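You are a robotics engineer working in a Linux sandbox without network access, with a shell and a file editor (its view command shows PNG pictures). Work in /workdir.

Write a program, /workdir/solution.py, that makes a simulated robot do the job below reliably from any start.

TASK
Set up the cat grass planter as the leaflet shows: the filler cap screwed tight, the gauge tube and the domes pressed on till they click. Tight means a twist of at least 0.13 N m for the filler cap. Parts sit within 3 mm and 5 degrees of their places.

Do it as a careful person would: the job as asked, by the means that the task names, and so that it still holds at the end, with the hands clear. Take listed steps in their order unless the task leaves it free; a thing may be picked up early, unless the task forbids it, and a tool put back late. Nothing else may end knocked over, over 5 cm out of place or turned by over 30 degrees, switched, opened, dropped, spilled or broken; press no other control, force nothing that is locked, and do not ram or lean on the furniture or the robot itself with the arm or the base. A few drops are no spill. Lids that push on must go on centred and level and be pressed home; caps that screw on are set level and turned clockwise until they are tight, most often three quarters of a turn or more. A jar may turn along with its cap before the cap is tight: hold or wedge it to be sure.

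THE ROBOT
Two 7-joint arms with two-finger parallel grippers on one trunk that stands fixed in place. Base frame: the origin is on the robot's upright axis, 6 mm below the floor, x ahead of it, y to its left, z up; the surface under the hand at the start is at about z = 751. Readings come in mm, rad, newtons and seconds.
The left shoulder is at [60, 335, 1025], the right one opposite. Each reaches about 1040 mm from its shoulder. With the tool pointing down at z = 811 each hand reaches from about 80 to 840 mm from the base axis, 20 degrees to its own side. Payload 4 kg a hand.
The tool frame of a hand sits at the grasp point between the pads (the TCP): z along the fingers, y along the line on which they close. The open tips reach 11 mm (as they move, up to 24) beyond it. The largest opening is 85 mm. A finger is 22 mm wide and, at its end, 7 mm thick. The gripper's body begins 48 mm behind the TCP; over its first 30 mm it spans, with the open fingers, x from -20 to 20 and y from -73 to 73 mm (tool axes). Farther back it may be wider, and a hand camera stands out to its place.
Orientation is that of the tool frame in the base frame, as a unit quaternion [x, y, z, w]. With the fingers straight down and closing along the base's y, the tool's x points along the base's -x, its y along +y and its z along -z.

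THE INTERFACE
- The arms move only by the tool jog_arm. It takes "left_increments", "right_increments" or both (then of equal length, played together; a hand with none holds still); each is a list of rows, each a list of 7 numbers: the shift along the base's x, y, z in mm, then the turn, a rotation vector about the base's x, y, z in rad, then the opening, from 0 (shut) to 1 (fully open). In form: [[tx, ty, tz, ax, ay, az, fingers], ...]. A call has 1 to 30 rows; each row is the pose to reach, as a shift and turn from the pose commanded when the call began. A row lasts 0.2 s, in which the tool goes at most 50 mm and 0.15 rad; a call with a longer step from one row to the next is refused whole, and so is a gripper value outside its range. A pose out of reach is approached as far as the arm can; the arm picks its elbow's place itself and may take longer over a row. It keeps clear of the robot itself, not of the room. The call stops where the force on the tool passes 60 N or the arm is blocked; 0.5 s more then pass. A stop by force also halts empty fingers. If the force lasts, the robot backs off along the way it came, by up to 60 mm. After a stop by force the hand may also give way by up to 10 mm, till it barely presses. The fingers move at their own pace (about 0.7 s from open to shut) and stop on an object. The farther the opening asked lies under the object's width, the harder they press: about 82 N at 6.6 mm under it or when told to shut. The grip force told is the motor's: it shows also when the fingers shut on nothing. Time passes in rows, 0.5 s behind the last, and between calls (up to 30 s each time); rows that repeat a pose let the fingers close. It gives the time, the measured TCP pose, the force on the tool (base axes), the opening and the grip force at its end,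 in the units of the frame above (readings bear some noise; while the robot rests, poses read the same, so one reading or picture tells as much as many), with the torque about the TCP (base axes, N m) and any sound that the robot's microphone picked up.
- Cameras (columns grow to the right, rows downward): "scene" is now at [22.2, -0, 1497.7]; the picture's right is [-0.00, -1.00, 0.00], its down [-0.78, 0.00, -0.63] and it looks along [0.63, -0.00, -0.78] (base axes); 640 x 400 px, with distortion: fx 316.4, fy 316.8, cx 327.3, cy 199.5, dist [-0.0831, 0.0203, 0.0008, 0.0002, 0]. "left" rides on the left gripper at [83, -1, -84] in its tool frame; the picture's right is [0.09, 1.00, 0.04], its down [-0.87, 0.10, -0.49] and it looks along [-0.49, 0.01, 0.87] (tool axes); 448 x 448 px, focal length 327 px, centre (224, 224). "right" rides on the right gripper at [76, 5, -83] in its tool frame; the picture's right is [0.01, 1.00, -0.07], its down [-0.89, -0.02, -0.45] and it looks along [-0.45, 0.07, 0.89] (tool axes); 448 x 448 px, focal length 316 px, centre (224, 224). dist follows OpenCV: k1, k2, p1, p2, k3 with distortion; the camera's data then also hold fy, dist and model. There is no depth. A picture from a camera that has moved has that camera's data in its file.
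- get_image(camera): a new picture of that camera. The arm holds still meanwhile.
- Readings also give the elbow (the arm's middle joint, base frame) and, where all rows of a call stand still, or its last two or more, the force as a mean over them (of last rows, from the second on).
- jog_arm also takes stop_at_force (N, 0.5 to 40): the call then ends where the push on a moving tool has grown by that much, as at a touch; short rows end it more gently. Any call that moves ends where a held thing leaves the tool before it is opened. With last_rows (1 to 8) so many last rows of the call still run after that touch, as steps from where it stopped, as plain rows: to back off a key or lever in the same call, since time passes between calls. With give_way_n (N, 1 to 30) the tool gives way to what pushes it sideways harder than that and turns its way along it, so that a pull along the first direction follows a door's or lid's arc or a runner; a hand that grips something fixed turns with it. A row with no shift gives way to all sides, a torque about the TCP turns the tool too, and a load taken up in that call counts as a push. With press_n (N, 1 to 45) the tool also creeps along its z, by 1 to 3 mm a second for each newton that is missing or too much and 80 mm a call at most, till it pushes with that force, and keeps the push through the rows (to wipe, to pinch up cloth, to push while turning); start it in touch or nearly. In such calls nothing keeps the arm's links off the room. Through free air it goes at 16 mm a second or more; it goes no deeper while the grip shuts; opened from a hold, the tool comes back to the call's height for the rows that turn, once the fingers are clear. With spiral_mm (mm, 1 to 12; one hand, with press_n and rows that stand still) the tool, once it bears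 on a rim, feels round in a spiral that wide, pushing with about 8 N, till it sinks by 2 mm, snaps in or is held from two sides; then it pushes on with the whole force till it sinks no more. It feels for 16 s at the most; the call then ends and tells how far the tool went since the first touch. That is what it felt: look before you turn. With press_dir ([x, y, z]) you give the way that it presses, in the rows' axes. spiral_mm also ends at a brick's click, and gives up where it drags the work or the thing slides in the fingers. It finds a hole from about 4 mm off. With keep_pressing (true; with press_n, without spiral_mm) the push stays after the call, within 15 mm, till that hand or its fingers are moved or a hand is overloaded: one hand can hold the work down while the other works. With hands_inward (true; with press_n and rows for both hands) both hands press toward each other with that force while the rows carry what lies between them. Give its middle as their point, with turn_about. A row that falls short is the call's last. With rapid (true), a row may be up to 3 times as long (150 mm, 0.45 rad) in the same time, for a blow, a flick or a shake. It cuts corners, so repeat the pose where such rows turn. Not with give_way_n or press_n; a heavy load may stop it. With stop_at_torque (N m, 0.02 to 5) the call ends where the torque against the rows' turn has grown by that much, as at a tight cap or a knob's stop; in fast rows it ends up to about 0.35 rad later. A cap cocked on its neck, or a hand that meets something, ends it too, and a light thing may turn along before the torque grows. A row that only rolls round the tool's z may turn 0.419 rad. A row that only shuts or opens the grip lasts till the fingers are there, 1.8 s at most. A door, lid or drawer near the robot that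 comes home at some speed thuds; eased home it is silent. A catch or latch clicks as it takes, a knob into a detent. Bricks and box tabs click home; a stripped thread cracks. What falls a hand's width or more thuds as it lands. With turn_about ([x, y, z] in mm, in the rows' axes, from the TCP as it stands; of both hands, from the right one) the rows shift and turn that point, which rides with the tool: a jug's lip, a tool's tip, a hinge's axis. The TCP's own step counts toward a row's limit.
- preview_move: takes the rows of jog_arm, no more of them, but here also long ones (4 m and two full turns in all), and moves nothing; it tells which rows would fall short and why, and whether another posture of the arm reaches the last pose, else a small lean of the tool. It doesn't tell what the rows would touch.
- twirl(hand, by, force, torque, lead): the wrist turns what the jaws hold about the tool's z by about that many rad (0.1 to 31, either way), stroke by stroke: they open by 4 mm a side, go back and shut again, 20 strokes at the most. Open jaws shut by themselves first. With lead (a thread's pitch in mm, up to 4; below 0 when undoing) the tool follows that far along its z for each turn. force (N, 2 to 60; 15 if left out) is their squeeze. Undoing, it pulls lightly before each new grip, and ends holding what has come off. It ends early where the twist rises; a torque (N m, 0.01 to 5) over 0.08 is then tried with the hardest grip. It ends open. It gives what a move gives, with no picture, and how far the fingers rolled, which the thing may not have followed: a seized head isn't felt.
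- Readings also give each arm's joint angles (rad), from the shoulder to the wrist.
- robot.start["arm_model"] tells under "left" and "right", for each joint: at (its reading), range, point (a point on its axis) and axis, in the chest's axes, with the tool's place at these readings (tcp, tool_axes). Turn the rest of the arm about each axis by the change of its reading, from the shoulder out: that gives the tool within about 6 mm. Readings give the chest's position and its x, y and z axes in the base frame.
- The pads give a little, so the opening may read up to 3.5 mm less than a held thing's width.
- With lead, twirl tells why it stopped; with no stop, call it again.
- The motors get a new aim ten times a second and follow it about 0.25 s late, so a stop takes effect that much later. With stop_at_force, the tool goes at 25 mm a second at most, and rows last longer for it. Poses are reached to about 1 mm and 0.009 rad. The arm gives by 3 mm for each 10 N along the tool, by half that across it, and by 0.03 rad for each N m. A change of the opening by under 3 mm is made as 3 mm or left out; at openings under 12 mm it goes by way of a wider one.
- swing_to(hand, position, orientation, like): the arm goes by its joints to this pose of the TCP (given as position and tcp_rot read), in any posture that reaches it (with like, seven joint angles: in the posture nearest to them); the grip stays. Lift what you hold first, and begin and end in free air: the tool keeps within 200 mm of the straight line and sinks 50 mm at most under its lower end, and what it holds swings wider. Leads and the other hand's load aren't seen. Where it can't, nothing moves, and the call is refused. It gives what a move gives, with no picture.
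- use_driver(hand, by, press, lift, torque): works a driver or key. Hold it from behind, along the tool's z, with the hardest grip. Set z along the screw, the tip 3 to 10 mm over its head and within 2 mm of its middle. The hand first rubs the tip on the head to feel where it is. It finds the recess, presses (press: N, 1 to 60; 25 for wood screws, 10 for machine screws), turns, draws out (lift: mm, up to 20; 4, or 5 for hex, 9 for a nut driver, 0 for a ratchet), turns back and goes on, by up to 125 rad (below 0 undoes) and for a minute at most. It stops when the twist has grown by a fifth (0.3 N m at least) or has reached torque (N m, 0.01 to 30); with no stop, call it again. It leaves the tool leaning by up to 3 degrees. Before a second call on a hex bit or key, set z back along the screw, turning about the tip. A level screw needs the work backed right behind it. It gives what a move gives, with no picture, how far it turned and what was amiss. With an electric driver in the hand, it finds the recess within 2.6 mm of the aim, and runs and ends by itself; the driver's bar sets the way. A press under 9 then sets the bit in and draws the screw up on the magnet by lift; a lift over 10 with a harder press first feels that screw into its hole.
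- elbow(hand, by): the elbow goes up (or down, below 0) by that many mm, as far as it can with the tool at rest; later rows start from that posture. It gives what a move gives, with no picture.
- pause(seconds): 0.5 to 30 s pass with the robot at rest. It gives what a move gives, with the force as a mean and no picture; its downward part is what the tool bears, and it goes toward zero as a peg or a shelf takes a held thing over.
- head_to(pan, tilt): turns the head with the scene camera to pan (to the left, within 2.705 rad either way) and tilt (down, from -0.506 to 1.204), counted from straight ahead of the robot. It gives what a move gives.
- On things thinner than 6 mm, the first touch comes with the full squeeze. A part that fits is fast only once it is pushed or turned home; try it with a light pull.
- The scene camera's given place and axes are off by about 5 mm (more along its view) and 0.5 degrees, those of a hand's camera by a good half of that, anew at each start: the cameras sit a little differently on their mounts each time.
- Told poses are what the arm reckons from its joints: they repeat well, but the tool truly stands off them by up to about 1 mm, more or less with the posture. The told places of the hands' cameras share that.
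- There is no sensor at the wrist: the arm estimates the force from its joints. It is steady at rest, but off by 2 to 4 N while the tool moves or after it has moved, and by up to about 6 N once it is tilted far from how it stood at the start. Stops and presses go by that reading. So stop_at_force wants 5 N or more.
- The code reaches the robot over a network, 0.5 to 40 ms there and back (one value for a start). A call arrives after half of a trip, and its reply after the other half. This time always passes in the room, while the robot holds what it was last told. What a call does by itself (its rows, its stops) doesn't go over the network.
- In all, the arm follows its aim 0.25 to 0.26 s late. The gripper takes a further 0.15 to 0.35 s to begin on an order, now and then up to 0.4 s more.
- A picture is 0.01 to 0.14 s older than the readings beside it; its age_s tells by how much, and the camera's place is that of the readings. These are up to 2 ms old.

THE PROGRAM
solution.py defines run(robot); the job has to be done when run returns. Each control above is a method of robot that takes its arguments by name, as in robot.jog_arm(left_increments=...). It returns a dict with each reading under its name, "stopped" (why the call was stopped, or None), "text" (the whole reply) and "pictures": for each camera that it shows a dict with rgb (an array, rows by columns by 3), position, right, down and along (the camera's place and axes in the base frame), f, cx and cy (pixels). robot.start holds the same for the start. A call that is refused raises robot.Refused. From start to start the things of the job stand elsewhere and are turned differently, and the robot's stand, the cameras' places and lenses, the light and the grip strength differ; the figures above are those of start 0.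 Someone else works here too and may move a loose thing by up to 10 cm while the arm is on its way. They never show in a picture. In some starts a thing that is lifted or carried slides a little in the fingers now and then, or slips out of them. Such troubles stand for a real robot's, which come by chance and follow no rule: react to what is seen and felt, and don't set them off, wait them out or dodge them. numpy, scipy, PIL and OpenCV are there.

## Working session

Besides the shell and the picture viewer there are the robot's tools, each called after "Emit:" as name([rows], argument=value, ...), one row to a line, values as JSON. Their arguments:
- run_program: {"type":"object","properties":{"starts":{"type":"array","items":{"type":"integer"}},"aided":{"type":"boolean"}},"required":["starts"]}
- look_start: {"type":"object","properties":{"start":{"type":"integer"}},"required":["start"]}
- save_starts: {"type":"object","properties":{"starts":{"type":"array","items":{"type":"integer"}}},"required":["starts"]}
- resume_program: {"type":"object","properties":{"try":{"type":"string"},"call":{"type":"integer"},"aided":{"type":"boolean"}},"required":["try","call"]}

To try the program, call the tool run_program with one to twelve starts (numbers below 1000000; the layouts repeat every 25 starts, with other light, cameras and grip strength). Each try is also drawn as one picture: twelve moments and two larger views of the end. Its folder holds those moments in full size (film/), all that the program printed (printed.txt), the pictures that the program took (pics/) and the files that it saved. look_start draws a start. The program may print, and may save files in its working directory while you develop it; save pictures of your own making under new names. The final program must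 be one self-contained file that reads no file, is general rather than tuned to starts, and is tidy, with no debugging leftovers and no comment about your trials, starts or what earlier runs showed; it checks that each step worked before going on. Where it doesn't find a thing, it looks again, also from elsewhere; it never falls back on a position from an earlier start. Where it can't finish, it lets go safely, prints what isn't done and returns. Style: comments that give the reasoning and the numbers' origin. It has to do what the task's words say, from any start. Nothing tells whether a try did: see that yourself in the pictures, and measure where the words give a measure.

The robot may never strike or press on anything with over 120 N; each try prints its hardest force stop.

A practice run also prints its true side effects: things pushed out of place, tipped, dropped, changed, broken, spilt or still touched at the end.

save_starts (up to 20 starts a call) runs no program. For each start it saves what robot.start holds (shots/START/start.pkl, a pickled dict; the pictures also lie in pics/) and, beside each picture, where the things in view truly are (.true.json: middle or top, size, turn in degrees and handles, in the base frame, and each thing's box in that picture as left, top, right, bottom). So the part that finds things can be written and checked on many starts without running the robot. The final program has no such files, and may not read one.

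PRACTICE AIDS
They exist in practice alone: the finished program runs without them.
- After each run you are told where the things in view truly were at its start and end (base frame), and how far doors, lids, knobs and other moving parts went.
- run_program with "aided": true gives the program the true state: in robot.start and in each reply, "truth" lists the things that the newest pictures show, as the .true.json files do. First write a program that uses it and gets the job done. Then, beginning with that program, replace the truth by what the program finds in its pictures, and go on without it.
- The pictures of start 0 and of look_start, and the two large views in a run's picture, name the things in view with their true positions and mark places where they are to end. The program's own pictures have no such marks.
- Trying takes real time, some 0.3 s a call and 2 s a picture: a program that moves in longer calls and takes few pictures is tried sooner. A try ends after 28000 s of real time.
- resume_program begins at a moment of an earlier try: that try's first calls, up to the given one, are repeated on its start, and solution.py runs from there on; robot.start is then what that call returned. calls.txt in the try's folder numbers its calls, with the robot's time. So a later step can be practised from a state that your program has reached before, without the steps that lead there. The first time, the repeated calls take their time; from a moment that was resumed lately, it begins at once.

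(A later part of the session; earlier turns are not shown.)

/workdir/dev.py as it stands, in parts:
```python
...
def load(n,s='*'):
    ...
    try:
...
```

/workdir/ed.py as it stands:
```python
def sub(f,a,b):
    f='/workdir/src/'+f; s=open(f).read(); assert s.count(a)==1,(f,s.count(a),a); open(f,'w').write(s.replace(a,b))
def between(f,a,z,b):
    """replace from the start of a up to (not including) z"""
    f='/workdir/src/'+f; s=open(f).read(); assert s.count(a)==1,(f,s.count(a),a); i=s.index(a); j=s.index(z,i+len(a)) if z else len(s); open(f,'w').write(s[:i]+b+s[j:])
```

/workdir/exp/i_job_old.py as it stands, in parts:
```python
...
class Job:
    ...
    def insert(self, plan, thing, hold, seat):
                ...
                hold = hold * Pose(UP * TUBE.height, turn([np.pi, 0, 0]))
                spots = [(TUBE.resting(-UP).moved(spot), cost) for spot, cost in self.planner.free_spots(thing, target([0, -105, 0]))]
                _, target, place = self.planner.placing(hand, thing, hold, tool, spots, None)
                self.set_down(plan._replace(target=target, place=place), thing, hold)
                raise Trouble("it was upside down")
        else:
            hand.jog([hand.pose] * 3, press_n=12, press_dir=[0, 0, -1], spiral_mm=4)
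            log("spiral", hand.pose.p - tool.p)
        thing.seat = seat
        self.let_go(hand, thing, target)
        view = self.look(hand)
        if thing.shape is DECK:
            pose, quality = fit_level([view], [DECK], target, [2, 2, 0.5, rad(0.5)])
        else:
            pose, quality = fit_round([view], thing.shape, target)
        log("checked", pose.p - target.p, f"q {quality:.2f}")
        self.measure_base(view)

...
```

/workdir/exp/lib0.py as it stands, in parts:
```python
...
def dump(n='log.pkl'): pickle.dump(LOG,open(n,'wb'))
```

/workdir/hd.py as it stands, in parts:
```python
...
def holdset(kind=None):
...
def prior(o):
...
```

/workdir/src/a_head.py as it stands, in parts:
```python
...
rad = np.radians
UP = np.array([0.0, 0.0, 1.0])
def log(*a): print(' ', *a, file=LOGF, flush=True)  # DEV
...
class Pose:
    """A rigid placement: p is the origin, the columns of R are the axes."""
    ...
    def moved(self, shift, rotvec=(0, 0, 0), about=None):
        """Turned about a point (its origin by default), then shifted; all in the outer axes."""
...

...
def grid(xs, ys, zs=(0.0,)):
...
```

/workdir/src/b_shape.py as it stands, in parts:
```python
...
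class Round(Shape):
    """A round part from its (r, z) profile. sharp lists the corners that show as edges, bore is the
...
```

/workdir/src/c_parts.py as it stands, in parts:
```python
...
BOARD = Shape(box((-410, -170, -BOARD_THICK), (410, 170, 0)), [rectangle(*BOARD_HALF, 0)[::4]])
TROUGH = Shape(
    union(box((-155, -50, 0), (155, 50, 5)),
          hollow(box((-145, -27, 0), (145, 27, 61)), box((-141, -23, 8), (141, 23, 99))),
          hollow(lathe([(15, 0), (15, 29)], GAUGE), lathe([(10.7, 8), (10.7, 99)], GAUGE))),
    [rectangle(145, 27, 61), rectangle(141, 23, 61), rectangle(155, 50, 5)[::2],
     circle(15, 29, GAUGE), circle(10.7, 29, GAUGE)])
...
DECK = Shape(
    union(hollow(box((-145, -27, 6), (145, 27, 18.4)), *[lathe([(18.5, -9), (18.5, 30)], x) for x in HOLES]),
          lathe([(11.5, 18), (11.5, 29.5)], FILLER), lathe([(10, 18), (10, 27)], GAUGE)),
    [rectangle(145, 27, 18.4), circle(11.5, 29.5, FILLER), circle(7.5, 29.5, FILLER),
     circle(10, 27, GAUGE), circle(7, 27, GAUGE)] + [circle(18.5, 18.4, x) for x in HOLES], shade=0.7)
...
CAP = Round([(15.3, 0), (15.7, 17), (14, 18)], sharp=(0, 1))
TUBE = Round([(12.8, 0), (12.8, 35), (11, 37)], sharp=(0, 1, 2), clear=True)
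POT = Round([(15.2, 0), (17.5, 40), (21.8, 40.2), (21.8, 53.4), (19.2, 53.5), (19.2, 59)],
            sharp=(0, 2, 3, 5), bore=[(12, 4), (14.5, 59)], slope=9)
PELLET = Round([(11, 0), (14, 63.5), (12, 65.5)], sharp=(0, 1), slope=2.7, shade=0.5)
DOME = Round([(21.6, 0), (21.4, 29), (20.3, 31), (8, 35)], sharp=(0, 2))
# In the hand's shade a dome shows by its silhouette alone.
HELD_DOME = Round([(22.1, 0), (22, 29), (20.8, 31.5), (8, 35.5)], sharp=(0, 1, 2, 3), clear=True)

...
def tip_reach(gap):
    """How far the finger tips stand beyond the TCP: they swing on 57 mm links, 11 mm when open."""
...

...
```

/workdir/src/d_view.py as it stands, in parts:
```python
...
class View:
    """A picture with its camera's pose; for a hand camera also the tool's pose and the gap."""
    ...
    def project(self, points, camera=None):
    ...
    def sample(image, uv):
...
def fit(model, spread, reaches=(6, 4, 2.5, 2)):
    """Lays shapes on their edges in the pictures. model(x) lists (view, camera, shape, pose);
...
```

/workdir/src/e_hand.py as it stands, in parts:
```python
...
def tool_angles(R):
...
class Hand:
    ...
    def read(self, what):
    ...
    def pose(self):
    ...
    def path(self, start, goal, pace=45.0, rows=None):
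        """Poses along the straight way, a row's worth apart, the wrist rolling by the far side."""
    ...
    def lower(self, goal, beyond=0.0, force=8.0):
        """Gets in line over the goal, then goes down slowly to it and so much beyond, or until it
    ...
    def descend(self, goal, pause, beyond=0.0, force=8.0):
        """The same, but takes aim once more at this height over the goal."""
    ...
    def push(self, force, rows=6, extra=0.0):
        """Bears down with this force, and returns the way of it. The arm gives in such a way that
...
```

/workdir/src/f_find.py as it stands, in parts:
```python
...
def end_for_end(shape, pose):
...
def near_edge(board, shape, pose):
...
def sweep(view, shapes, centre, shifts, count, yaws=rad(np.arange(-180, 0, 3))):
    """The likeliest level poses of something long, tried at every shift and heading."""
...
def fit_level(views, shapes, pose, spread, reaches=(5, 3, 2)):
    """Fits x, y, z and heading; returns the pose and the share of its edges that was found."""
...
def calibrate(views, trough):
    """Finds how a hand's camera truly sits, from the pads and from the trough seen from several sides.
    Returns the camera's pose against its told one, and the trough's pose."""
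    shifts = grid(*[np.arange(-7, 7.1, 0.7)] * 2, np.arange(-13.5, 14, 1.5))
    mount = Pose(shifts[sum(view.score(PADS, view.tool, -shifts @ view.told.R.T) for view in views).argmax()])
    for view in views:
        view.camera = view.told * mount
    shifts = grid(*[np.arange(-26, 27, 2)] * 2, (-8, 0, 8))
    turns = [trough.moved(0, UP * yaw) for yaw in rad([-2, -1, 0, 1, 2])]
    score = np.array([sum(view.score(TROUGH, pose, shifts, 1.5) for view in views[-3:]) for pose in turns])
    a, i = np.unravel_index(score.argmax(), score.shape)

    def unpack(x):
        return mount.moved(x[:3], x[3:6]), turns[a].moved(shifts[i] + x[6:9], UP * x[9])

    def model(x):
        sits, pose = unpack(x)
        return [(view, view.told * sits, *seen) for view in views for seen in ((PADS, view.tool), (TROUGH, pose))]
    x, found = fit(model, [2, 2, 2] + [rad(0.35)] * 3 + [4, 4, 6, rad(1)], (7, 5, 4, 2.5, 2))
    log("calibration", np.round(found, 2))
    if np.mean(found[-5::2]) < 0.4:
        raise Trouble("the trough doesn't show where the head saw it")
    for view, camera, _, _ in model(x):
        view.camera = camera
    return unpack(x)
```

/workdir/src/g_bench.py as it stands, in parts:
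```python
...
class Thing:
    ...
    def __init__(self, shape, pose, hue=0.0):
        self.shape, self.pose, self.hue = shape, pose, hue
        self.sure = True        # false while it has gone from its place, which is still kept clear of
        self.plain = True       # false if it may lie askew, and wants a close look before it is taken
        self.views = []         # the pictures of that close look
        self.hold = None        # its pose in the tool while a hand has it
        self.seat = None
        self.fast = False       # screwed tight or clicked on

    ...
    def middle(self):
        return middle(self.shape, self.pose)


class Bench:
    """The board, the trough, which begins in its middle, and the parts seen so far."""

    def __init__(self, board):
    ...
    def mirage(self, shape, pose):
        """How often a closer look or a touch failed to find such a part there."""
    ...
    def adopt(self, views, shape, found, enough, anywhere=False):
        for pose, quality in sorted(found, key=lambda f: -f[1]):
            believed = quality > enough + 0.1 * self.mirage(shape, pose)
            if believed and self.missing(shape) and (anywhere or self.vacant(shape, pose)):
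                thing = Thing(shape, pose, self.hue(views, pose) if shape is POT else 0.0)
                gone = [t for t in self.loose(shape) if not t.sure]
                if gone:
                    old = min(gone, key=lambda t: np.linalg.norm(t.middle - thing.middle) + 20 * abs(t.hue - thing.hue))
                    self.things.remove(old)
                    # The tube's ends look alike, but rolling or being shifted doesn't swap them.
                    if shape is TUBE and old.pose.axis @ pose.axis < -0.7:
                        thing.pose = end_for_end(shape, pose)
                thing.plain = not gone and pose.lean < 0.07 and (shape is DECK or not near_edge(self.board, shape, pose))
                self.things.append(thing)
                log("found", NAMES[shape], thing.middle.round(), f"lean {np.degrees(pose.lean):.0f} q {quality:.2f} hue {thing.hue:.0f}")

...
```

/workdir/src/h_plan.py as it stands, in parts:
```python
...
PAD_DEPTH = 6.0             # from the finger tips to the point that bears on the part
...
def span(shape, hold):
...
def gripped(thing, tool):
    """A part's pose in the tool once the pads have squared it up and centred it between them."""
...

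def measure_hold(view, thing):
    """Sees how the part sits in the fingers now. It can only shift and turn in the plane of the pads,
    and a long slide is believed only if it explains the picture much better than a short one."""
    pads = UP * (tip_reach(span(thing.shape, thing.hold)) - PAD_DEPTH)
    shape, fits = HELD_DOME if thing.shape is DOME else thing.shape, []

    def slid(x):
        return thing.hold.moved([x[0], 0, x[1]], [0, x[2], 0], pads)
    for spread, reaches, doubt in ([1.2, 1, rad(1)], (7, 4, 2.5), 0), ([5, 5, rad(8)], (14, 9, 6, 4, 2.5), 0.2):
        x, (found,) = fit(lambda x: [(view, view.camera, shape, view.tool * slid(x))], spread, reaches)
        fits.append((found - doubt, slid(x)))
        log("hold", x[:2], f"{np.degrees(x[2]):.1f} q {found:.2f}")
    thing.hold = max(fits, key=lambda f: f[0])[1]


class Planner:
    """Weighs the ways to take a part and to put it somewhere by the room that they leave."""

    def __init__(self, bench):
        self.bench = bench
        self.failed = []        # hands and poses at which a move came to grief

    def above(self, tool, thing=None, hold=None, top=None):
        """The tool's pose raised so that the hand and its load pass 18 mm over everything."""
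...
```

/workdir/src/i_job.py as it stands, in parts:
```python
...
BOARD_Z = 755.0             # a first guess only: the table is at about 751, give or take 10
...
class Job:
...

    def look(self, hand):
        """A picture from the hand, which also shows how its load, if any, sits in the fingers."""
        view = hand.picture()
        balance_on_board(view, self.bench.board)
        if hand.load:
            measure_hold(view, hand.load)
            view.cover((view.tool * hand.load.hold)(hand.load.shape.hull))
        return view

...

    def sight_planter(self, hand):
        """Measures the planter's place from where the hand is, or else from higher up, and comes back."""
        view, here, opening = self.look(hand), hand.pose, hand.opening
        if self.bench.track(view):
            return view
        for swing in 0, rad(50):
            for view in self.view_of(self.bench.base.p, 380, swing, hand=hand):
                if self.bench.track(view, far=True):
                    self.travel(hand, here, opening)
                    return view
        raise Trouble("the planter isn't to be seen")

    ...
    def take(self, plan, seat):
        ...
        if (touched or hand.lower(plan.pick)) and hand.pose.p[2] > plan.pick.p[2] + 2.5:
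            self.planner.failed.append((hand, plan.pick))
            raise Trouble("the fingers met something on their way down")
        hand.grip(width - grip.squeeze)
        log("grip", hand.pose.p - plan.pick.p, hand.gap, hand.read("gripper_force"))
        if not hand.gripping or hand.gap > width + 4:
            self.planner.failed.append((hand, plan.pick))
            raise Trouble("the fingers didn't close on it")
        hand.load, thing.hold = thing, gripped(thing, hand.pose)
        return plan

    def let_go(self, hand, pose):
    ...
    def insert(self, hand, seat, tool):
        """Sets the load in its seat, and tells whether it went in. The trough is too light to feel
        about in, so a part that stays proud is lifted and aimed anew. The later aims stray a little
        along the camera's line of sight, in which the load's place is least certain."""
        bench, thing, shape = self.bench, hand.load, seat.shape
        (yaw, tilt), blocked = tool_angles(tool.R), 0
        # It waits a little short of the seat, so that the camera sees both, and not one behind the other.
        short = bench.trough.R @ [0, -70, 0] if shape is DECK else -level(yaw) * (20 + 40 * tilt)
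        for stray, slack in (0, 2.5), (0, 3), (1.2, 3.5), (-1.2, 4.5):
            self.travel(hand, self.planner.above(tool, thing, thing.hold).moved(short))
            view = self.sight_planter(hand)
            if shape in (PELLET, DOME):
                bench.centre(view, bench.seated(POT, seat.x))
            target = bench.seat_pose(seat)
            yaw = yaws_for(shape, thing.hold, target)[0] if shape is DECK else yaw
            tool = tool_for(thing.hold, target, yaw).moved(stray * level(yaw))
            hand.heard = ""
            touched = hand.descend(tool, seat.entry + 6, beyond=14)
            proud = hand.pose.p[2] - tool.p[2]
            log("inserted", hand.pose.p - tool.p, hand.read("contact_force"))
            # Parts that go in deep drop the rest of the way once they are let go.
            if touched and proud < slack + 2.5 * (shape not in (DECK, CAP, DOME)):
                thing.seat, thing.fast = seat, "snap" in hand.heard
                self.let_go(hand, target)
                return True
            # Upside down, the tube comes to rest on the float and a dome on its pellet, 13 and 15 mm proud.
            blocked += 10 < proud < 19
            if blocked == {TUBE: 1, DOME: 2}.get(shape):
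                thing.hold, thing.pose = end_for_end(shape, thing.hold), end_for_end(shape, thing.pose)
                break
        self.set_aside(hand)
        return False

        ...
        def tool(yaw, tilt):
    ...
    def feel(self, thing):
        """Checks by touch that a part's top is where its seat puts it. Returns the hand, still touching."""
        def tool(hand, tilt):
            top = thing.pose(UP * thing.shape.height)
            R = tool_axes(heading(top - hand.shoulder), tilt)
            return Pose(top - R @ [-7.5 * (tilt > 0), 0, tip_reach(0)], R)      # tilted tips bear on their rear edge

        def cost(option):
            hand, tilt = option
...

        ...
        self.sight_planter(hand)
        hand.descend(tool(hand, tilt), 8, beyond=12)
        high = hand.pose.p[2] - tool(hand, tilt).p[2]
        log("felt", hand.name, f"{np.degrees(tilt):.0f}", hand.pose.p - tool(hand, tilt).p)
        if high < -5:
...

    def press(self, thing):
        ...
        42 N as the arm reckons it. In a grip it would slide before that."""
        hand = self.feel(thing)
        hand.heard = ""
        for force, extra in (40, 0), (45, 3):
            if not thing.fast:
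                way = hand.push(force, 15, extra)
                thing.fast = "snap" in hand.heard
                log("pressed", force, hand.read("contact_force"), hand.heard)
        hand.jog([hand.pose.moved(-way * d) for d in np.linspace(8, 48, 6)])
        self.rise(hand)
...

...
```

View /workdir/pics/a.png

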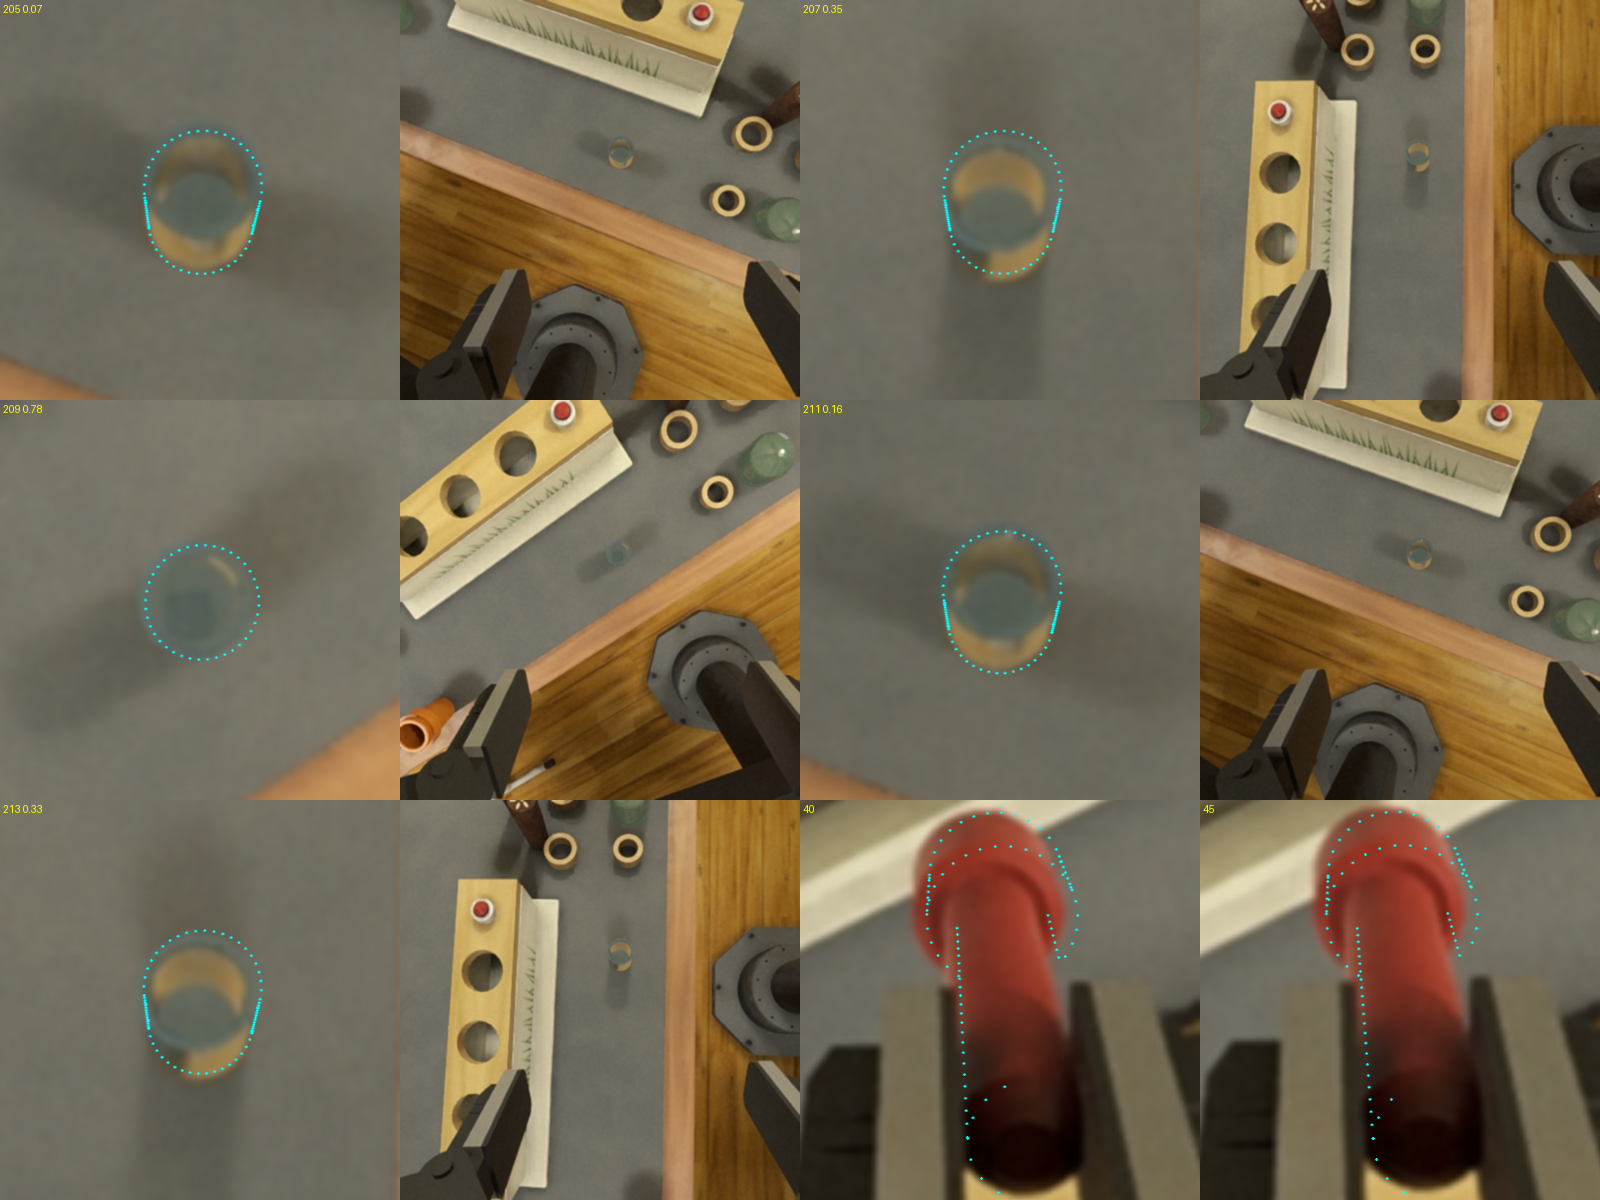

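```bash
cd /workdir && for s in 238 240 241 243 244 246 247 249 250 254 255 261; do python3 t18.py 25 $s >/dev/null; done
cat > t19.py <<'EOF'
from hd import *
import io,dev
dev.LOGF=io.StringIO()
E={};Q={};W=[]
for o in holdset():
    t=prior(o); h0=t.hold; measure_hold(o['v'],t)
    def err(h):
        P=o['Hb']*h; return ((P(UP*o['tb']['size'][2]/2)-o['tb']['centre'])@o['Hb'].R).round(1), round(min(abs(np.degrees(P.lean)-o['tb']['tilt']),abs(180-np.degrees(P.lean)-o['tb']['tilt'])))
    a,b=err(h0),err(t.hold); q=[float(l.split()[-1]) for l in dev.LOGF.getvalue().splitlines()]
    if max(np.abs(a[0][[0,2]]).max(),np.abs(b[0][[0,2]]).max())>2.5 or max(a[1],b[1])>3: print(o['s'],o['i'],o['kind'],'prior',*a,'fit',*b,re.sub(' +',' ',dev.LOGF.getvalue().replace('\n','|')))
    dev.LOGF=io.StringIO(); E.setdefault(o['kind'],[]).append([*np.abs(b[0]),q[0],q[1]>q[0]+.2])
for k in E: print(k,len(E[k]),np.mean(E[k],0))
EOF
python3 t19.py | tail -7
python3 - <<'EOF'
import sys; sys.path.insert(0,'/workdir')
from ed import *
between('h_plan.py','def measure_hold','class Planner','''def measure_hold(view, thing, doubt=0.2):
    """Sees how the part sits in the fingers now. It can only shift and turn in the plane of the pads,
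    which themselves yield a little. A long slide is believed only if it explains the picture
    better than a short one by more than the doubt."""
    pads = UP * (tip_reach(span(thing.shape, thing.hold)) - PAD_DEPTH)
    shape, fits = HELD_DOME if thing.shape is DOME else thing.shape, []

    def slid(x):
        return thing.hold.moved(x[:3], [0, x[3], 0], pads)
    for spread, reaches in ([1.2, 0.4, 1, rad(1)], (7, 4, 2.5)), ([5, 0.4, 5, rad(8)], (14, 9, 6, 4, 2.5)):
        x, (found,) = fit(lambda x: [(view, view.camera, shape, view.tool * slid(x))], spread, reaches)
        fits.append((found - doubt * len(fits), slid(x)))
        log("hold", x[:3], f"{np.degrees(x[3]):.1f} q {found:.2f}")
    thing.hold = max(fits, key=lambda f: f[0])[1]


''')
EOF
python3 t19.py
```

```text
float 33 [0.33 0.48 0.42 0.56 0.  ]
deck 34 [0.47 0.28 0.43 0.71 0.  ]
cap 31 [0.47 0.36 0.52 0.7  0.  ]
tube 88 [1.08 0.39 0.96 0.62 0.17]
pot 81 [0.44 0.34 0.67 0.65 0.04]
pellet 82 [0.67 0.46 0.59 0.63 0.05]
dome 89 [0.47 0.36 0.83 0.6  0.02]
200 176 tube prior [-1.2 -0.6  0.6] 0 fit [-0.5 -0.6 -2.7] 3  hold [-0.5 0.01 -1.4 ] 0.0 q 0.39| hold [ 0.66 -0.02 -2.99] 3.0 q 0.73|
200 198 tube prior [ 2.4 -0.7  3.6] 22 fit [ 5.6 -0.5  0.3] 16  hold [0.82 0.09 0.52] -0.0 q 0.47| hold [ 3.94 0.14 -3.02] -6.1 q 0.72|
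200 204 tube prior [2.9 0.6 3.2] 22 fit [ 5.7  0.4 -0.6] 13  hold [0.78 0.01 0.56] -0.1 q 0.38| hold [ 3.85 -0.17 -3.41] -8.9 q 0.73|
205 38 tube prior [-2.6 -0.2  0.4] 4 fit [-2.7 -0.3  0.4] 4  hold [-0.08 -0.14 0.07] -0.0 q 0.45| hold [ 2.07 -0.12 -1.68] 3.2 q 0.47|
211 38 tube prior [0.4 0.7 2.6] 1 fit [ 0.6  0.5 -0.5] 0  hold [-0.32 -0.14 0.58] 0.2 q 0.47| hold [ 0.14 -0.2 -3.35] -1.9 q 0.80|
211 266 pellet prior [-0.   0.5 -0.3] 0 fit [2.1 1.  0.3] 4  hold [ 0.57 -0.04 0.02] 0.6 q 0.31| hold [ 0.09 0.42 -0.55] 4.1 q 0.55|
214 219 pellet prior [ 1.3 -0.3 -2.9] 0 fit [ 1.1 -0.3 -2.3] 0  hold [ 0.14 -0.01 0.67] -0.5 q 0.58| hold [-3.78 -0.02 4.75] 1.0 q 0.65|
217 187 tube prior [-2.1 -0.5 -1.3] 16 fit [ 0.9 -0.5 -0.4] 0  hold [-0.05 -0.02 -0.02] 0.0 q 0.40| hold [ 1.89 0.05 -0.55] 15.7 q 0.87|
217 223 pot prior [ 3.1 -0.1 -3.6] 2 fit [0.2 0.3 0.1] 1  hold [-0.17 0.18 2.22] -0.6 q 0.43| hold [-1.7 0.33 4.19] -3.3 q 0.69|
217 297 pellet prior [ 0.5 -0.8 -0.8] 1 fit [ 2.9 -0.7  0.1] 1  hold [1.66 0.08 0.6 ] 1.4 q 0.45| hold [-1.92 0.13 1.18] 4.5 q 0.58|
217 311 pellet prior [ 0.8 -0.3 -0.2] 0 fit [ 2.8 -0.2  0.6] 2  hold [0.89 0.11 0.19] 2.3 q 0.65| hold [-3.09 0. 2.22] 4.8 q 0.75|
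217 374 dome prior [-1.7  0.8 -1.2] 1 fit [-5.   0.5  6.3] 5  hold [-0.03 -0.02 -0.07] 0.0 q 0.27| hold [-3.47 -0.32 7.37] 5.3 q 0.58|
220 61 deck prior [ 1.9 -0.1 -6. ] 1 fit [ 0.3 -0.1 -0.2] 0  hold [-1.59 -0.05 5.74] -0.5 q 0.85| hold [-1.72 -0.02 6.04] -0.5 q 0.87|
220 420 dome prior [3.5 0.1 2.6] 1 fit [-1.1  0.   6.4] 5  hold [ 0.27 0.1 -0.16] 0.1 q 0.21| hold [-4.32 -0.03 3.99] -5.8 q 0.43|
223 147 tube prior [ 0.9 -0.2 -1.1] 20 fit [-0.1 -0.1 -1. ] 20  hold [-0.97 0.08 0.04] -0.1 q 0.54| hold [-3.04 0.18 2.05] -6.3 q 0.63|
223 330 dome prior [-0.2  0.7 -0.2] 1 fit [-4.6  0.5  4.9] 6  hold [ 0.15 -0.17 0.49] -0.0 q 0.41| hold [-4.69 -0.18 4.9 ] 6.9 q 0.61|
228 55 deck prior [ 1.2 -0.7 -2.6] 0 fit [ 0.1 -0.9 -1.6] 1  hold [-1.05 -0.19 1.07] -0.9 q 0.74| hold [-1.53 -0.16 2. ] -0.4 q 0.75|
228 223 pot prior [-1.6 -0.5 -2.6] 1 fit [-0.3 -0.4 -0.4] 0  hold [ 1.37 -0.32 0. ] 1.1 q 0.29| hold [1.5 0.06 2.33] -0.5 q 0.52|
228 290 pellet prior [ 0.4  1.  -3.4] 1 fit [ 1.1  0.7 -3.1] 1  hold [ 0.72 -0.24 0.4 ] -0.1 q 0.80| hold [ 1.15 -0.27 0.33] -0.4 q 0.78|
232 173 pot prior [ 2.3 -0.8 -5.1] 1 fit [-0.  -0.8  0.9] 0  hold [ 0. -0.16 1.78] -0.8 q 0.44| hold [-2.04 -0.04 5.97] -0.8 q 0.68|
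243 50 deck prior [ 1.5 -0.1 -4.6] 0 fit [ 0.9 -0.2 -1. ] 1  hold [-0.56 -0.16 3.66] -0.3 q 0.77| hold [-0.71 -0.14 4.03] -0.3 q 0.79|
247 140 tube prior [ 3.9 -0.8 -0.6] 2 fit [ 4.1 -0.7 -0.5] 2  hold [0.17 0.18 0.15] 0.1 q 0.35| hold [-3.9 -0.04 1.61] -2.6 q 0.43|
247 321 dome prior [3.5 0.  4.4] 3 fit [-0.   0.3  2. ] 1  hold [-1.23 0.12 -0.21] -0.3 q 0.09| hold [-3.65 0.24 -2.35] 2.1 q 0.62|
249 55 deck prior [ 0.2 -0.9 -3.2] 1 fit [-0.  -0.8 -0.5] 0  hold [-0.14 0.09 2.71] -1.5 q 0.82| hold [-0.37 0.17 3.21] -2.0 q 0.88|
250 132 tube prior [-1.5  0.2  0.5] 0 fit [-4.7  0.2  2.2] 0  hold [-1.01 0. -0.4 ] -0.0 q 0.26| hold [-3.12 0.05 1.44] -2.1 q 0.46|
250 230 pot prior [ 2.4  0.1 -2.7] 2 fit [-0.4  0.1  0.7] 1  hold [-0.46 0.07 2.4 ] -0.6 q 0.53| hold [-1.55 -0.03 3.82] -3.5 q 0.73|
254 57 deck prior [ 1.3  0.3 -5. ] 0 fit [-0.1  0.4 -1.4] 0  hold [-1.42 0.04 3.52] -0.4 q 0.73| hold [-1.75 0.03 4.33] 0.2 q 0.80|
261 401 dome prior [4.5 0.  2.1] 1 fit [-0.4 -0.1  1. ] 1  hold [-0.82 -0.08 -0.35] -0.1 q 0.14| hold [-4.85 -0.14 -1.12] 0.1 q 0.59|
float 33 [0.33 0.53 0.42 0.69 0.  ]
deck 34 [0.47 0.29 0.42 0.75 0.  ]
cap 31 [0.46 0.37 0.52 0.72 0.  ]
tube 88 [1.01 0.41 0.76 0.65 0.07]
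pot 81 [0.39 0.38 0.67 0.67 0.04]
pellet 82 [0.69 0.45 0.54 0.66 0.05]
dome 89 [0.52 0.37 1.01 0.62 0.04]
```

```bash
cd /workdir && grep -h "trough \[" runs/02[345]_*/log.txt | awk '{printf "%.2f ", $NF}'; echo; cat > t21.py <<'EOF'
from hd import *
D=[]
for o in holdset('dome'):
    if o['tb']['tilt']<3 and o['n']>=24:
        v=o['v']; del v.raw,v.rgb,v.hsv; o['pic']=0; D.append(o)
print(len(D))
def ev(sh):
    Q=[];X=[];Q2=[]
    for o in D:
        p=Pose(np.array(o['tb']['centre'])-UP*17.5); v=o['v']
        f=lambda x:[(v,v.camera,sh,p.moved(x[:3],[x[3],x[4],0],o['tb']['centre']))]
        x,(q,)=fit(f,[.7,.7,.4,rad(.7),rad(.7)],(4,2.5,2))
        Q.append(q)
        x,(q,)=fit(f,[5,5,5,rad(3),rad(3)],(14,9,6,4,2.5)); X.append(x[:3]@o['Hb'].R); Q2.append(q)
    t=np.array([tool_angles(o['Hb'].R)[1]<rad(25) for o in D]); Q=np.array(Q);X=np.array(X);Q2=np.array(Q2)
    return [(m.sum().item(),Q[m].mean().round(3).item(),Q2[m].mean().round(3).item(),np.median(X[m],0)) for m in(t,~t)]
for pr in [HELD_DOME.profile.tolist(),[(22,0),(22,28),(20.8,31),(8,35)],[(22,0),(21.7,29),(20.5,31.3),(8,35)],[(22,0),(22,27),(20.5,31.3),(8,35)],[(21.8,0),(21.8,29),(20.5,31.5),(8,35)]]:
    print(pr,ev(Round(pr,sharp=range(len(pr)),clear=True)))
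EOF
python3 t21.py
cat > t26.py <<'EOF'
from dev2 import *
import sys
S=[]
for d in sorted(glob.glob('runs/02[345]_start*')):
    f=open(d+'/rec.pkl','rb')
    while 1:
        n,k,r=pickle.load(f)
        if n=='get_image': break
    tp=[np.array(re.findall(r'\[([^\]]*)\]',l)[3].split(),float) for l in open(d+'/log.txt') if 'calibrated' in l][-1]
    S.append((d,r['pictures']['scene'],tp))
pickle.dump(S,open('/tmp/scenes.pkl','wb'))
EOF
python3 t26.py; cat > t27.py <<'EOF'
from dev2 import *
for d,pic,tp in pickle.load(open('/tmp/scenes.pkl','rb')):
    centre = np.array([680, 0, BOARD_Z]); shifts = grid(np.arange(-300, 301, 8), np.arange(-520, 521, 8)); view=View(pic)
    white = view.sample(cv2.blur(view.rgb.min(-1), (15, 15)), view.project(centre + shifts + UP * 40)[None])[0]
    found=[fit_level([view], [TROUGH, BOARD], guess, [10, 10, 6, rad(3)], (4, 3, 2)) for guess in sweep(view, [TROUGH, BOARD], centre, shifts[white > np.median(white)], 6)]
    print(d[-3:],' '.join(f'{np.linalg.norm((p.p-tp)[:2]):4.0f}:{q:.2f}' for p,q in found), (max(found,key=lambda f:f[1])[0].p-tp).round(), tp[2])
EOF
python3 t27.py
```

```text
0.80 0.72 0.79 0.80 0.69 0.73 0.74 0.77 0.76 0.75 0.73 0.64 0.75 0.67 0.75 0.77 0.75 0.74 0.78 0.81 0.77 0.73 0.73 0.68 0.63 0.73 0.71 0.74 0.75 0.83 0.74 
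62
[[22.1, 0.0], [22.0, 29.0], [20.8, 31.5], [8.0, 35.5]] [(53, 0.494, 0.641, array([-0.42,  0.06,  1.28])), (9, 0.542, 0.685, array([-0.59, -0.13,  1.29]))]
[(22, 0), (22, 28), (20.8, 31), (8, 35)] [(53, 0.597, 0.64, array([-0.09,  0.03,  0.53])), (9, 0.644, 0.675, array([-0.11, -0.1 ,  0.65]))]
[(22, 0), (21.7, 29), (20.5, 31.3), (8, 35)] [(53, 0.606, 0.634, array([0.12, 0.04, 0.22])), (9, 0.645, 0.687, array([ 0.24, -0.16,  0.38]))]
[(22, 0), (22, 27), (20.5, 31.3), (8, 35)] [(53, 0.615, 0.641, array([0.05, 0.03, 0.29])), (9, 0.599, 0.652, array([ 0.25, -0.07,  0.19]))]
[(21.8, 0), (21.8, 29), (20.5, 31.5), (8, 35)] [(53, 0.61, 0.632, array([0.36, 0.07, 0.23])), (9, 0.637, 0.699, array([ 0.04, -0.15,  0.66]))]
200    9:0.80   20:0.36   40:0.63   27:0.44   64:0.41   77:0.36 [ 8. -5. -3.] 759.91
204   17:0.72   39:0.49   35:0.45   16:0.30   28:0.58   57:0.34 [ 13. -11.   2.] 762.86
205   18:0.79   40:0.44   52:0.51   27:0.36   61:0.50   84:0.34 [  5. -17.  -1.] 756.02
211    7:0.80    4:0.78   50:0.48    9:0.75   77:0.46   31:0.34 [ 7.  3. -3.] 755.76
214   11:0.69    9:0.67   57:0.43   76:0.39   42:0.35  102:0.33 [-10.   5.  -0.] 746.37
217   10:0.57   14:0.73   64:0.49   18:0.32   41:0.33   84:0.37 [-10.  10.  -8.] 751.5
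220    6:0.74   48:0.56   28:0.44   33:0.43   79:0.31   58:0.39 [5. 3. 9.] 747.86
223    8:0.77   32:0.42   12:0.46   43:0.60   70:0.34   59:0.44 [6. 5. 1.] 750.58
226    8:0.76   34:0.43   44:0.43    4:0.58   24:0.38   26:0.45 [3. 7. 2.] 759.4
227   13:0.75    7:0.69   38:0.57   27:0.37   66:0.43   68:0.46 [12. -5.  3.] 748.67
228   18:0.73   34:0.52    3:0.37   36:0.38   88:0.48   58:0.42 [17.  3. -2.] 761.77
229    8:0.64   53:0.49   27:0.32   16:0.31   69:0.38   77:0.29 [-2. -7. -4.] 763.15
231    7:0.75   50:0.53   12:0.52   32:0.38   75:0.34   97:0.37 [-1. -7. 11.] 760.35
232    9:0.67   44:0.40    6:0.63   67:0.46   44:0.39   90:0.36 [-9.  1.  4.] 745.08
233    7:0.75   42:0.58   25:0.35   56:0.33   26:0.49    5:0.66 [6. 4. 8.] 745.66
234   13:0.77   29:0.40   43:0.48   13:0.76   67:0.29   59:0.45 [ 6. 11.  2.] 752.32
235    8:0.75   30:0.43    9:0.71   45:0.54   61:0.48   75:0.31 [ 8. -2.  2.] 743.31
237   10:0.74   49:0.46   27:0.37   13:0.39   50:0.32   73:0.33 [10.  3. -3.] 750.39
238    8:0.77   48:0.50   18:0.36   10:0.78   66:0.31   56:0.46 [-4. -9. -3.] 757.52
240    4:0.80   47:0.61    4:0.79   66:0.36   22:0.35    8:0.81 [-8.  2.  1.] 758.87
241   13:0.77   38:0.49   12:0.70   46:0.41   15:0.75    8:0.76 [  8. -10.  -5.] 758.14
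243   20:0.73   23:0.62   36:0.55   23:0.35   41:0.46   62:0.33 [10. 17.  6.] 760.61
244   21:0.70   21:0.73   40:0.45   56:0.44   21:0.51   83:0.32 [ 5. 21. -6.] 760.08
246    7:0.68   33:0.44   19:0.49   27:0.59   29:0.55   90:0.29 [ 7.  3. 10.] 762.93
247   10:0.58   52:0.63    8:0.58   57:0.62   44:0.39  125:0.29 [-52.  -1.  -9.] 747.01
249    7:0.71   41:0.47   18:0.38   71:0.27   76:0.44   30:0.26 [ 5. -4.  4.] 750.68
250    3:0.74   36:0.38    4:0.71   48:0.62   57:0.47   74:0.45 [ 2. -3.  2.] 759.81
254   21:0.75   21:0.70   45:0.43   46:0.46   64:0.34   65:0.35 [ 6. 20.  4.] 763.09
255    6:0.83   21:0.38   59:0.48   18:0.32   54:0.45   68:0.46 [-5.  3.  5.] 755.11
261    6:0.74    6:0.71   49:0.48   25:0.31   77:0.47   75:0.37 [ 5. -3. -1.] 755.78
```

```bash
cd /workdir && python3 - <<'EOF'
import sys; sys.path.insert(0,'/workdir')
from ed import *
sub('c_parts.py','[(22.1, 0), (22, 29), (20.8, 31.5), (8, 35.5)]','[(22, 0), (21.7, 29), (20.5, 31.2), (8, 35)]')
sub('c_parts.py','''sharp=(0, 1, 2), clear=True)
POT''','''sharp=(0, 1, 2), clear=True)
TUBE.skin *= (0.5, 0.5, 1)      # its walls mirror the room; its own tint shows in the middle
POT''')
sub('f_find.py','shifts = grid(*[np.arange(-26, 27, 2)] * 2, (-8, 0, 8))','shifts = grid(*[np.arange(-70, 71, 2.5)] * 2, (-8, 0, 8))')
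between('h_plan.py','def measure_hold','class Planner','''def measure_hold(view, thing, doubt):
    """Sees how the part has moved in the fingers since they took it. It can only shift and turn in
    the plane of the pads, which themselves yield a little. A long slide has to explain the picture
    better than a short one to be believed: by the doubt, and more for each mm and degree."""
    pads = UP * (tip_reach(span(thing.shape, thing.hold)) - PAD_DEPTH)
    shape, fits = HELD_DOME if thing.shape is DOME else thing.shape, []

    def slid(x):
        return thing.taken.moved(x[:3], [0, x[3], 0], pads)
    for spread, reaches in ([1.2, 0.4, 1, rad(1)], (7, 4, 2.5)), ([5, 0.4, 5, rad(8)], (14, 9, 6, 4, 2.5)):
        x, (found,) = fit(lambda x: [(view, view.camera, shape, view.tool * slid(x))], spread, reaches)
        fits.append((found - doubt * len(fits) - 0.015 * (np.linalg.norm(x[:3]) + abs(np.degrees(x[3]))), slid(x)))
        log("hold", x[:3], f"{np.degrees(x[3]):.1f} {fits[-1][0]:.2f} q {found:.2f}")
    thing.hold = max(fits, key=lambda f: f[0])[1]


''')
sub('g_bench.py','''        self.hold = None        # its pose in the tool while a hand has it
''','''        self.hold = None        # its pose in the tool while a hand has it
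        self.taken = None       # the same, as it was when the fingers closed
''')
sub('g_bench.py','''        return middle(self.shape, self.pose)
''','''        return middle(self.shape, self.pose)

    def reverse(self):
        """Notes that the part in the hand is the other way up than was thought."""
        self.pose, self.hold, self.taken = (end_for_end(self.shape, p) for p in (self.pose, self.hold, self.taken))
''')
sub('i_job.py','def look(self, hand):','def look(self, hand, doubt=0.12):')
sub('i_job.py','measure_hold(view, hand.load)','measure_hold(view, hand.load, doubt)')
sub('i_job.py','def sight_planter(self, hand):','def sight_planter(self, hand, *doubt):')
sub('i_job.py','view, here, opening = self.look(hand), hand.pose','view, here, opening = self.look(hand, *doubt), hand.pose')
sub('i_job.py','hand.load, thing.hold = thing, gripped(thing, hand.pose)','''hand.load = thing
        thing.hold = thing.taken = gripped(thing, hand.pose)''')
sub('i_job.py','''        about in, so a part that stays proud is lifted and aimed anew. The later aims stray a little
        along the camera's line of sight, in which the load's place is least certain."""''','''        about in, so a part that stays proud is lifted and aimed anew: as if it had slid in the fingers,
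        as if it hadn't, and then a little off along the line of sight, in which its place is least certain."""''')
sub('i_job.py','for stray, slack in (0, 2.5), (0, 3), (1.2, 3.5), (-1.2, 4.5):','for doubt, stray, slack in (0.12, 0, 2.5), (-0.2, 0, 3), (1, 0, 3), (0.12, 1.3, 3.5), (0.12, -1.3, 4.5):')
sub('i_job.py','view = self.sight_planter(hand)\n            if shape in','view = self.sight_planter(hand, doubt)\n            if shape in')
sub('i_job.py','''                thing.seat, thing.fast = seat, "snap" in hand.heard
                self.let_go(hand, target)
''','''                thing.seat = seat
                self.let_go(hand, target)
                thing.fast = "snap" in hand.heard and shape is not CAP
''')
sub('i_job.py','thing.hold, thing.pose = end_for_end(shape, thing.hold), end_for_end(shape, thing.pose)','thing.reverse()')
sub('i_job.py','''        hand.descend(tool(hand, tilt), 8, beyond=12)
''','''        hand.heard = ""
        hand.descend(tool(hand, tilt), 8, beyond=12)
        if hand.pose.p[2] > tool(hand, tilt).p[2] + 3.5:
            hand.lower(tool(hand, tilt), beyond=12, force=10)       # the force reading may have drifted
''')
sub('i_job.py','''        hand = self.feel(thing)
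        hand.heard = ""
        for force, extra in (40, 0), (45, 3):
            if not thing.fast:
                way = hand.push(force, 15, extra)
                thing.fast = "snap" in hand.heard
                log("pressed", force, hand.read("contact_force"), hand.heard)
''','''        hand = self.feel(thing)
        for force in 40, 45:
            way = hand.push(force, 15)
            log("pressed", force, hand.read("contact_force"), hand.heard)
            if "snap" in hand.heard:
                thing.fast = True
                break
''')
sub('g_bench.py','''                thing.plain = not gone and pose.lean < 0.07 and (shape is DECK or not near_edge(self.board, shape, pose))
''','''                thing.plain = not gone and pose.lean < 0.07 and (shape is DECK or not near_edge(self.board, shape, pose))
                thing.plain |= self.mirage(shape, pose) > 1     # it keeps showing, so the fingers shall decide
''')
EOF
python3 tl.py 25 240 326 340 | cut -c1-260; grep -h pressed runs/02[345]_*/log.txt | grep -v snap | wc -l; python3 - <<'EOF'
import sys; sys.path.insert(0,'/workdir')
from dev2 import *
C=load(25,240)
for i in (328,329,330,336,337,338):
    n,k,r=C[i]; print(i,{a:b for a,b in k.items() if 'incr' not in a},len(k['left_increments']),np.round(k['left_increments'][-1],2),r['left_position'],r['left_contact_force'],r['stopped'])
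EOF
```

```text
326 jog l [696,100,916] [-20,10] g0 stop_at
327 jog l [696,100,906] [-20,10] g0 STOP stop_at |  reply: stopped in row 7 (left hand): the force on the tool changed by as much as was asked; the commanded pose now lies on the row's line, as far along as the tool got snap | felt left 10 [ 0.96 -0.26 -1.8 ]
328 jog l [696,100,906] [-20,12] g0 press_n pellet[692,101,830]t0 | pressed 40 [-5.4 3.8 40.8] 
329 jog l [697,99,906] [-20,12] g0 STOP press_n |  reply: stopped in row 15 (left hand): the arm was blocked; the commanded pose is now the measured one None
330 jog l [697,99,906] [-20,13] g0 | pressed 45 [-0.6 3.3 6.5] 
331 jog l [702,97,950] [-20,12] g0 | TROUBLE dome on the orange pot it didn't click
332 jog l [695,100,925] [-20,10] g0
333 get l | base [ 0.42 -0.64 -0.24] 0.08 q 0.60
334 jog l [697,100,916] [-20,10] g0 stop_at
335 jog l [696,100,906] [-20,10] g0 STOP stop_at pellet[670,225,830]t0 | felt left 10 [-0.14 0.82 -1.54]
336 jog l [696,100,906] [-20,12] g0 press_n pellet[681,161,830]t0 pot[692,100,822]t0 | pressed 40 [-6.9 1.1 40.5] 
337 jog l [696,100,906] [-20,12] g0 press_n float[700,49,806]t0 pot[681,161,822]t0 tube[701,49,851]t0
338 jog l [696,100,906] [-20,12] g0 STOP dome[682,161,863]t0 |  reply: stopped in row 4 (left hand): the arm was blocked; the commanded pose is now the measured one None | pressed 45 [-1.2 -1.9 4.2] 
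339 jog l [702,98,953] [-20,12] g0 | TROUBLE dome on the orange pot it didn't click
340 jog l [695,100,924] [-20,10] g0
10
328 {'press_n': 40, 'press_dir': [-0.1209313122970199, 0.044662672308344614, -0.9916556173432378]} 15 [0. 0. 0. 0. 0. 0. 0.] [695.8, 99.6, 905.5] [-5.4, 3.8, 40.8] None
329 {'press_n': 45, 'press_dir': [-0.12089514274920861, 0.044760485377734686, -0.9916556173432378]} 15 [0. 0. 0. 0. 0. 0. 0.] [696.7, 99.2, 906.2] [0.1, 2.8, 3.3] stopped in row 15 (left hand): the arm was blocked; the commanded pose is now the measured one
330 {} 4 [-0.36  0.13 -2.97  0.    0.    0.    0.  ] [696.9, 99.1, 906.2] [-0.6, 3.3, 6.5] None
336 {'press_n': 40, 'press_dir': [-0.12094851813795202, 0.044616057107676174, -0.9916556173432378]} 15 [0. 0. 0. 0. 0. 0. 0.] [695.6, 100.2, 905.9] [-6.9, 1.1, 40.5] None
337 {'press_n': 45, 'press_dir': [-0.12092769309955766, 0.04467247064156095, -0.9916556173432378]} 15 [0. 0. 0. 0. 0. 0. 0.] [695.8, 100.1, 905.9] [-7.9, 0.9, 46.2] None
338 {} 4 [-0.36  0.13 -2.97  0.    0.    0.    0.  ] [696.3, 100.0, 906.5] [-1.2, -1.9, 4.2] stopped in row 4 (left hand): the arm was blocked; the commanded pose is now the measured one
```

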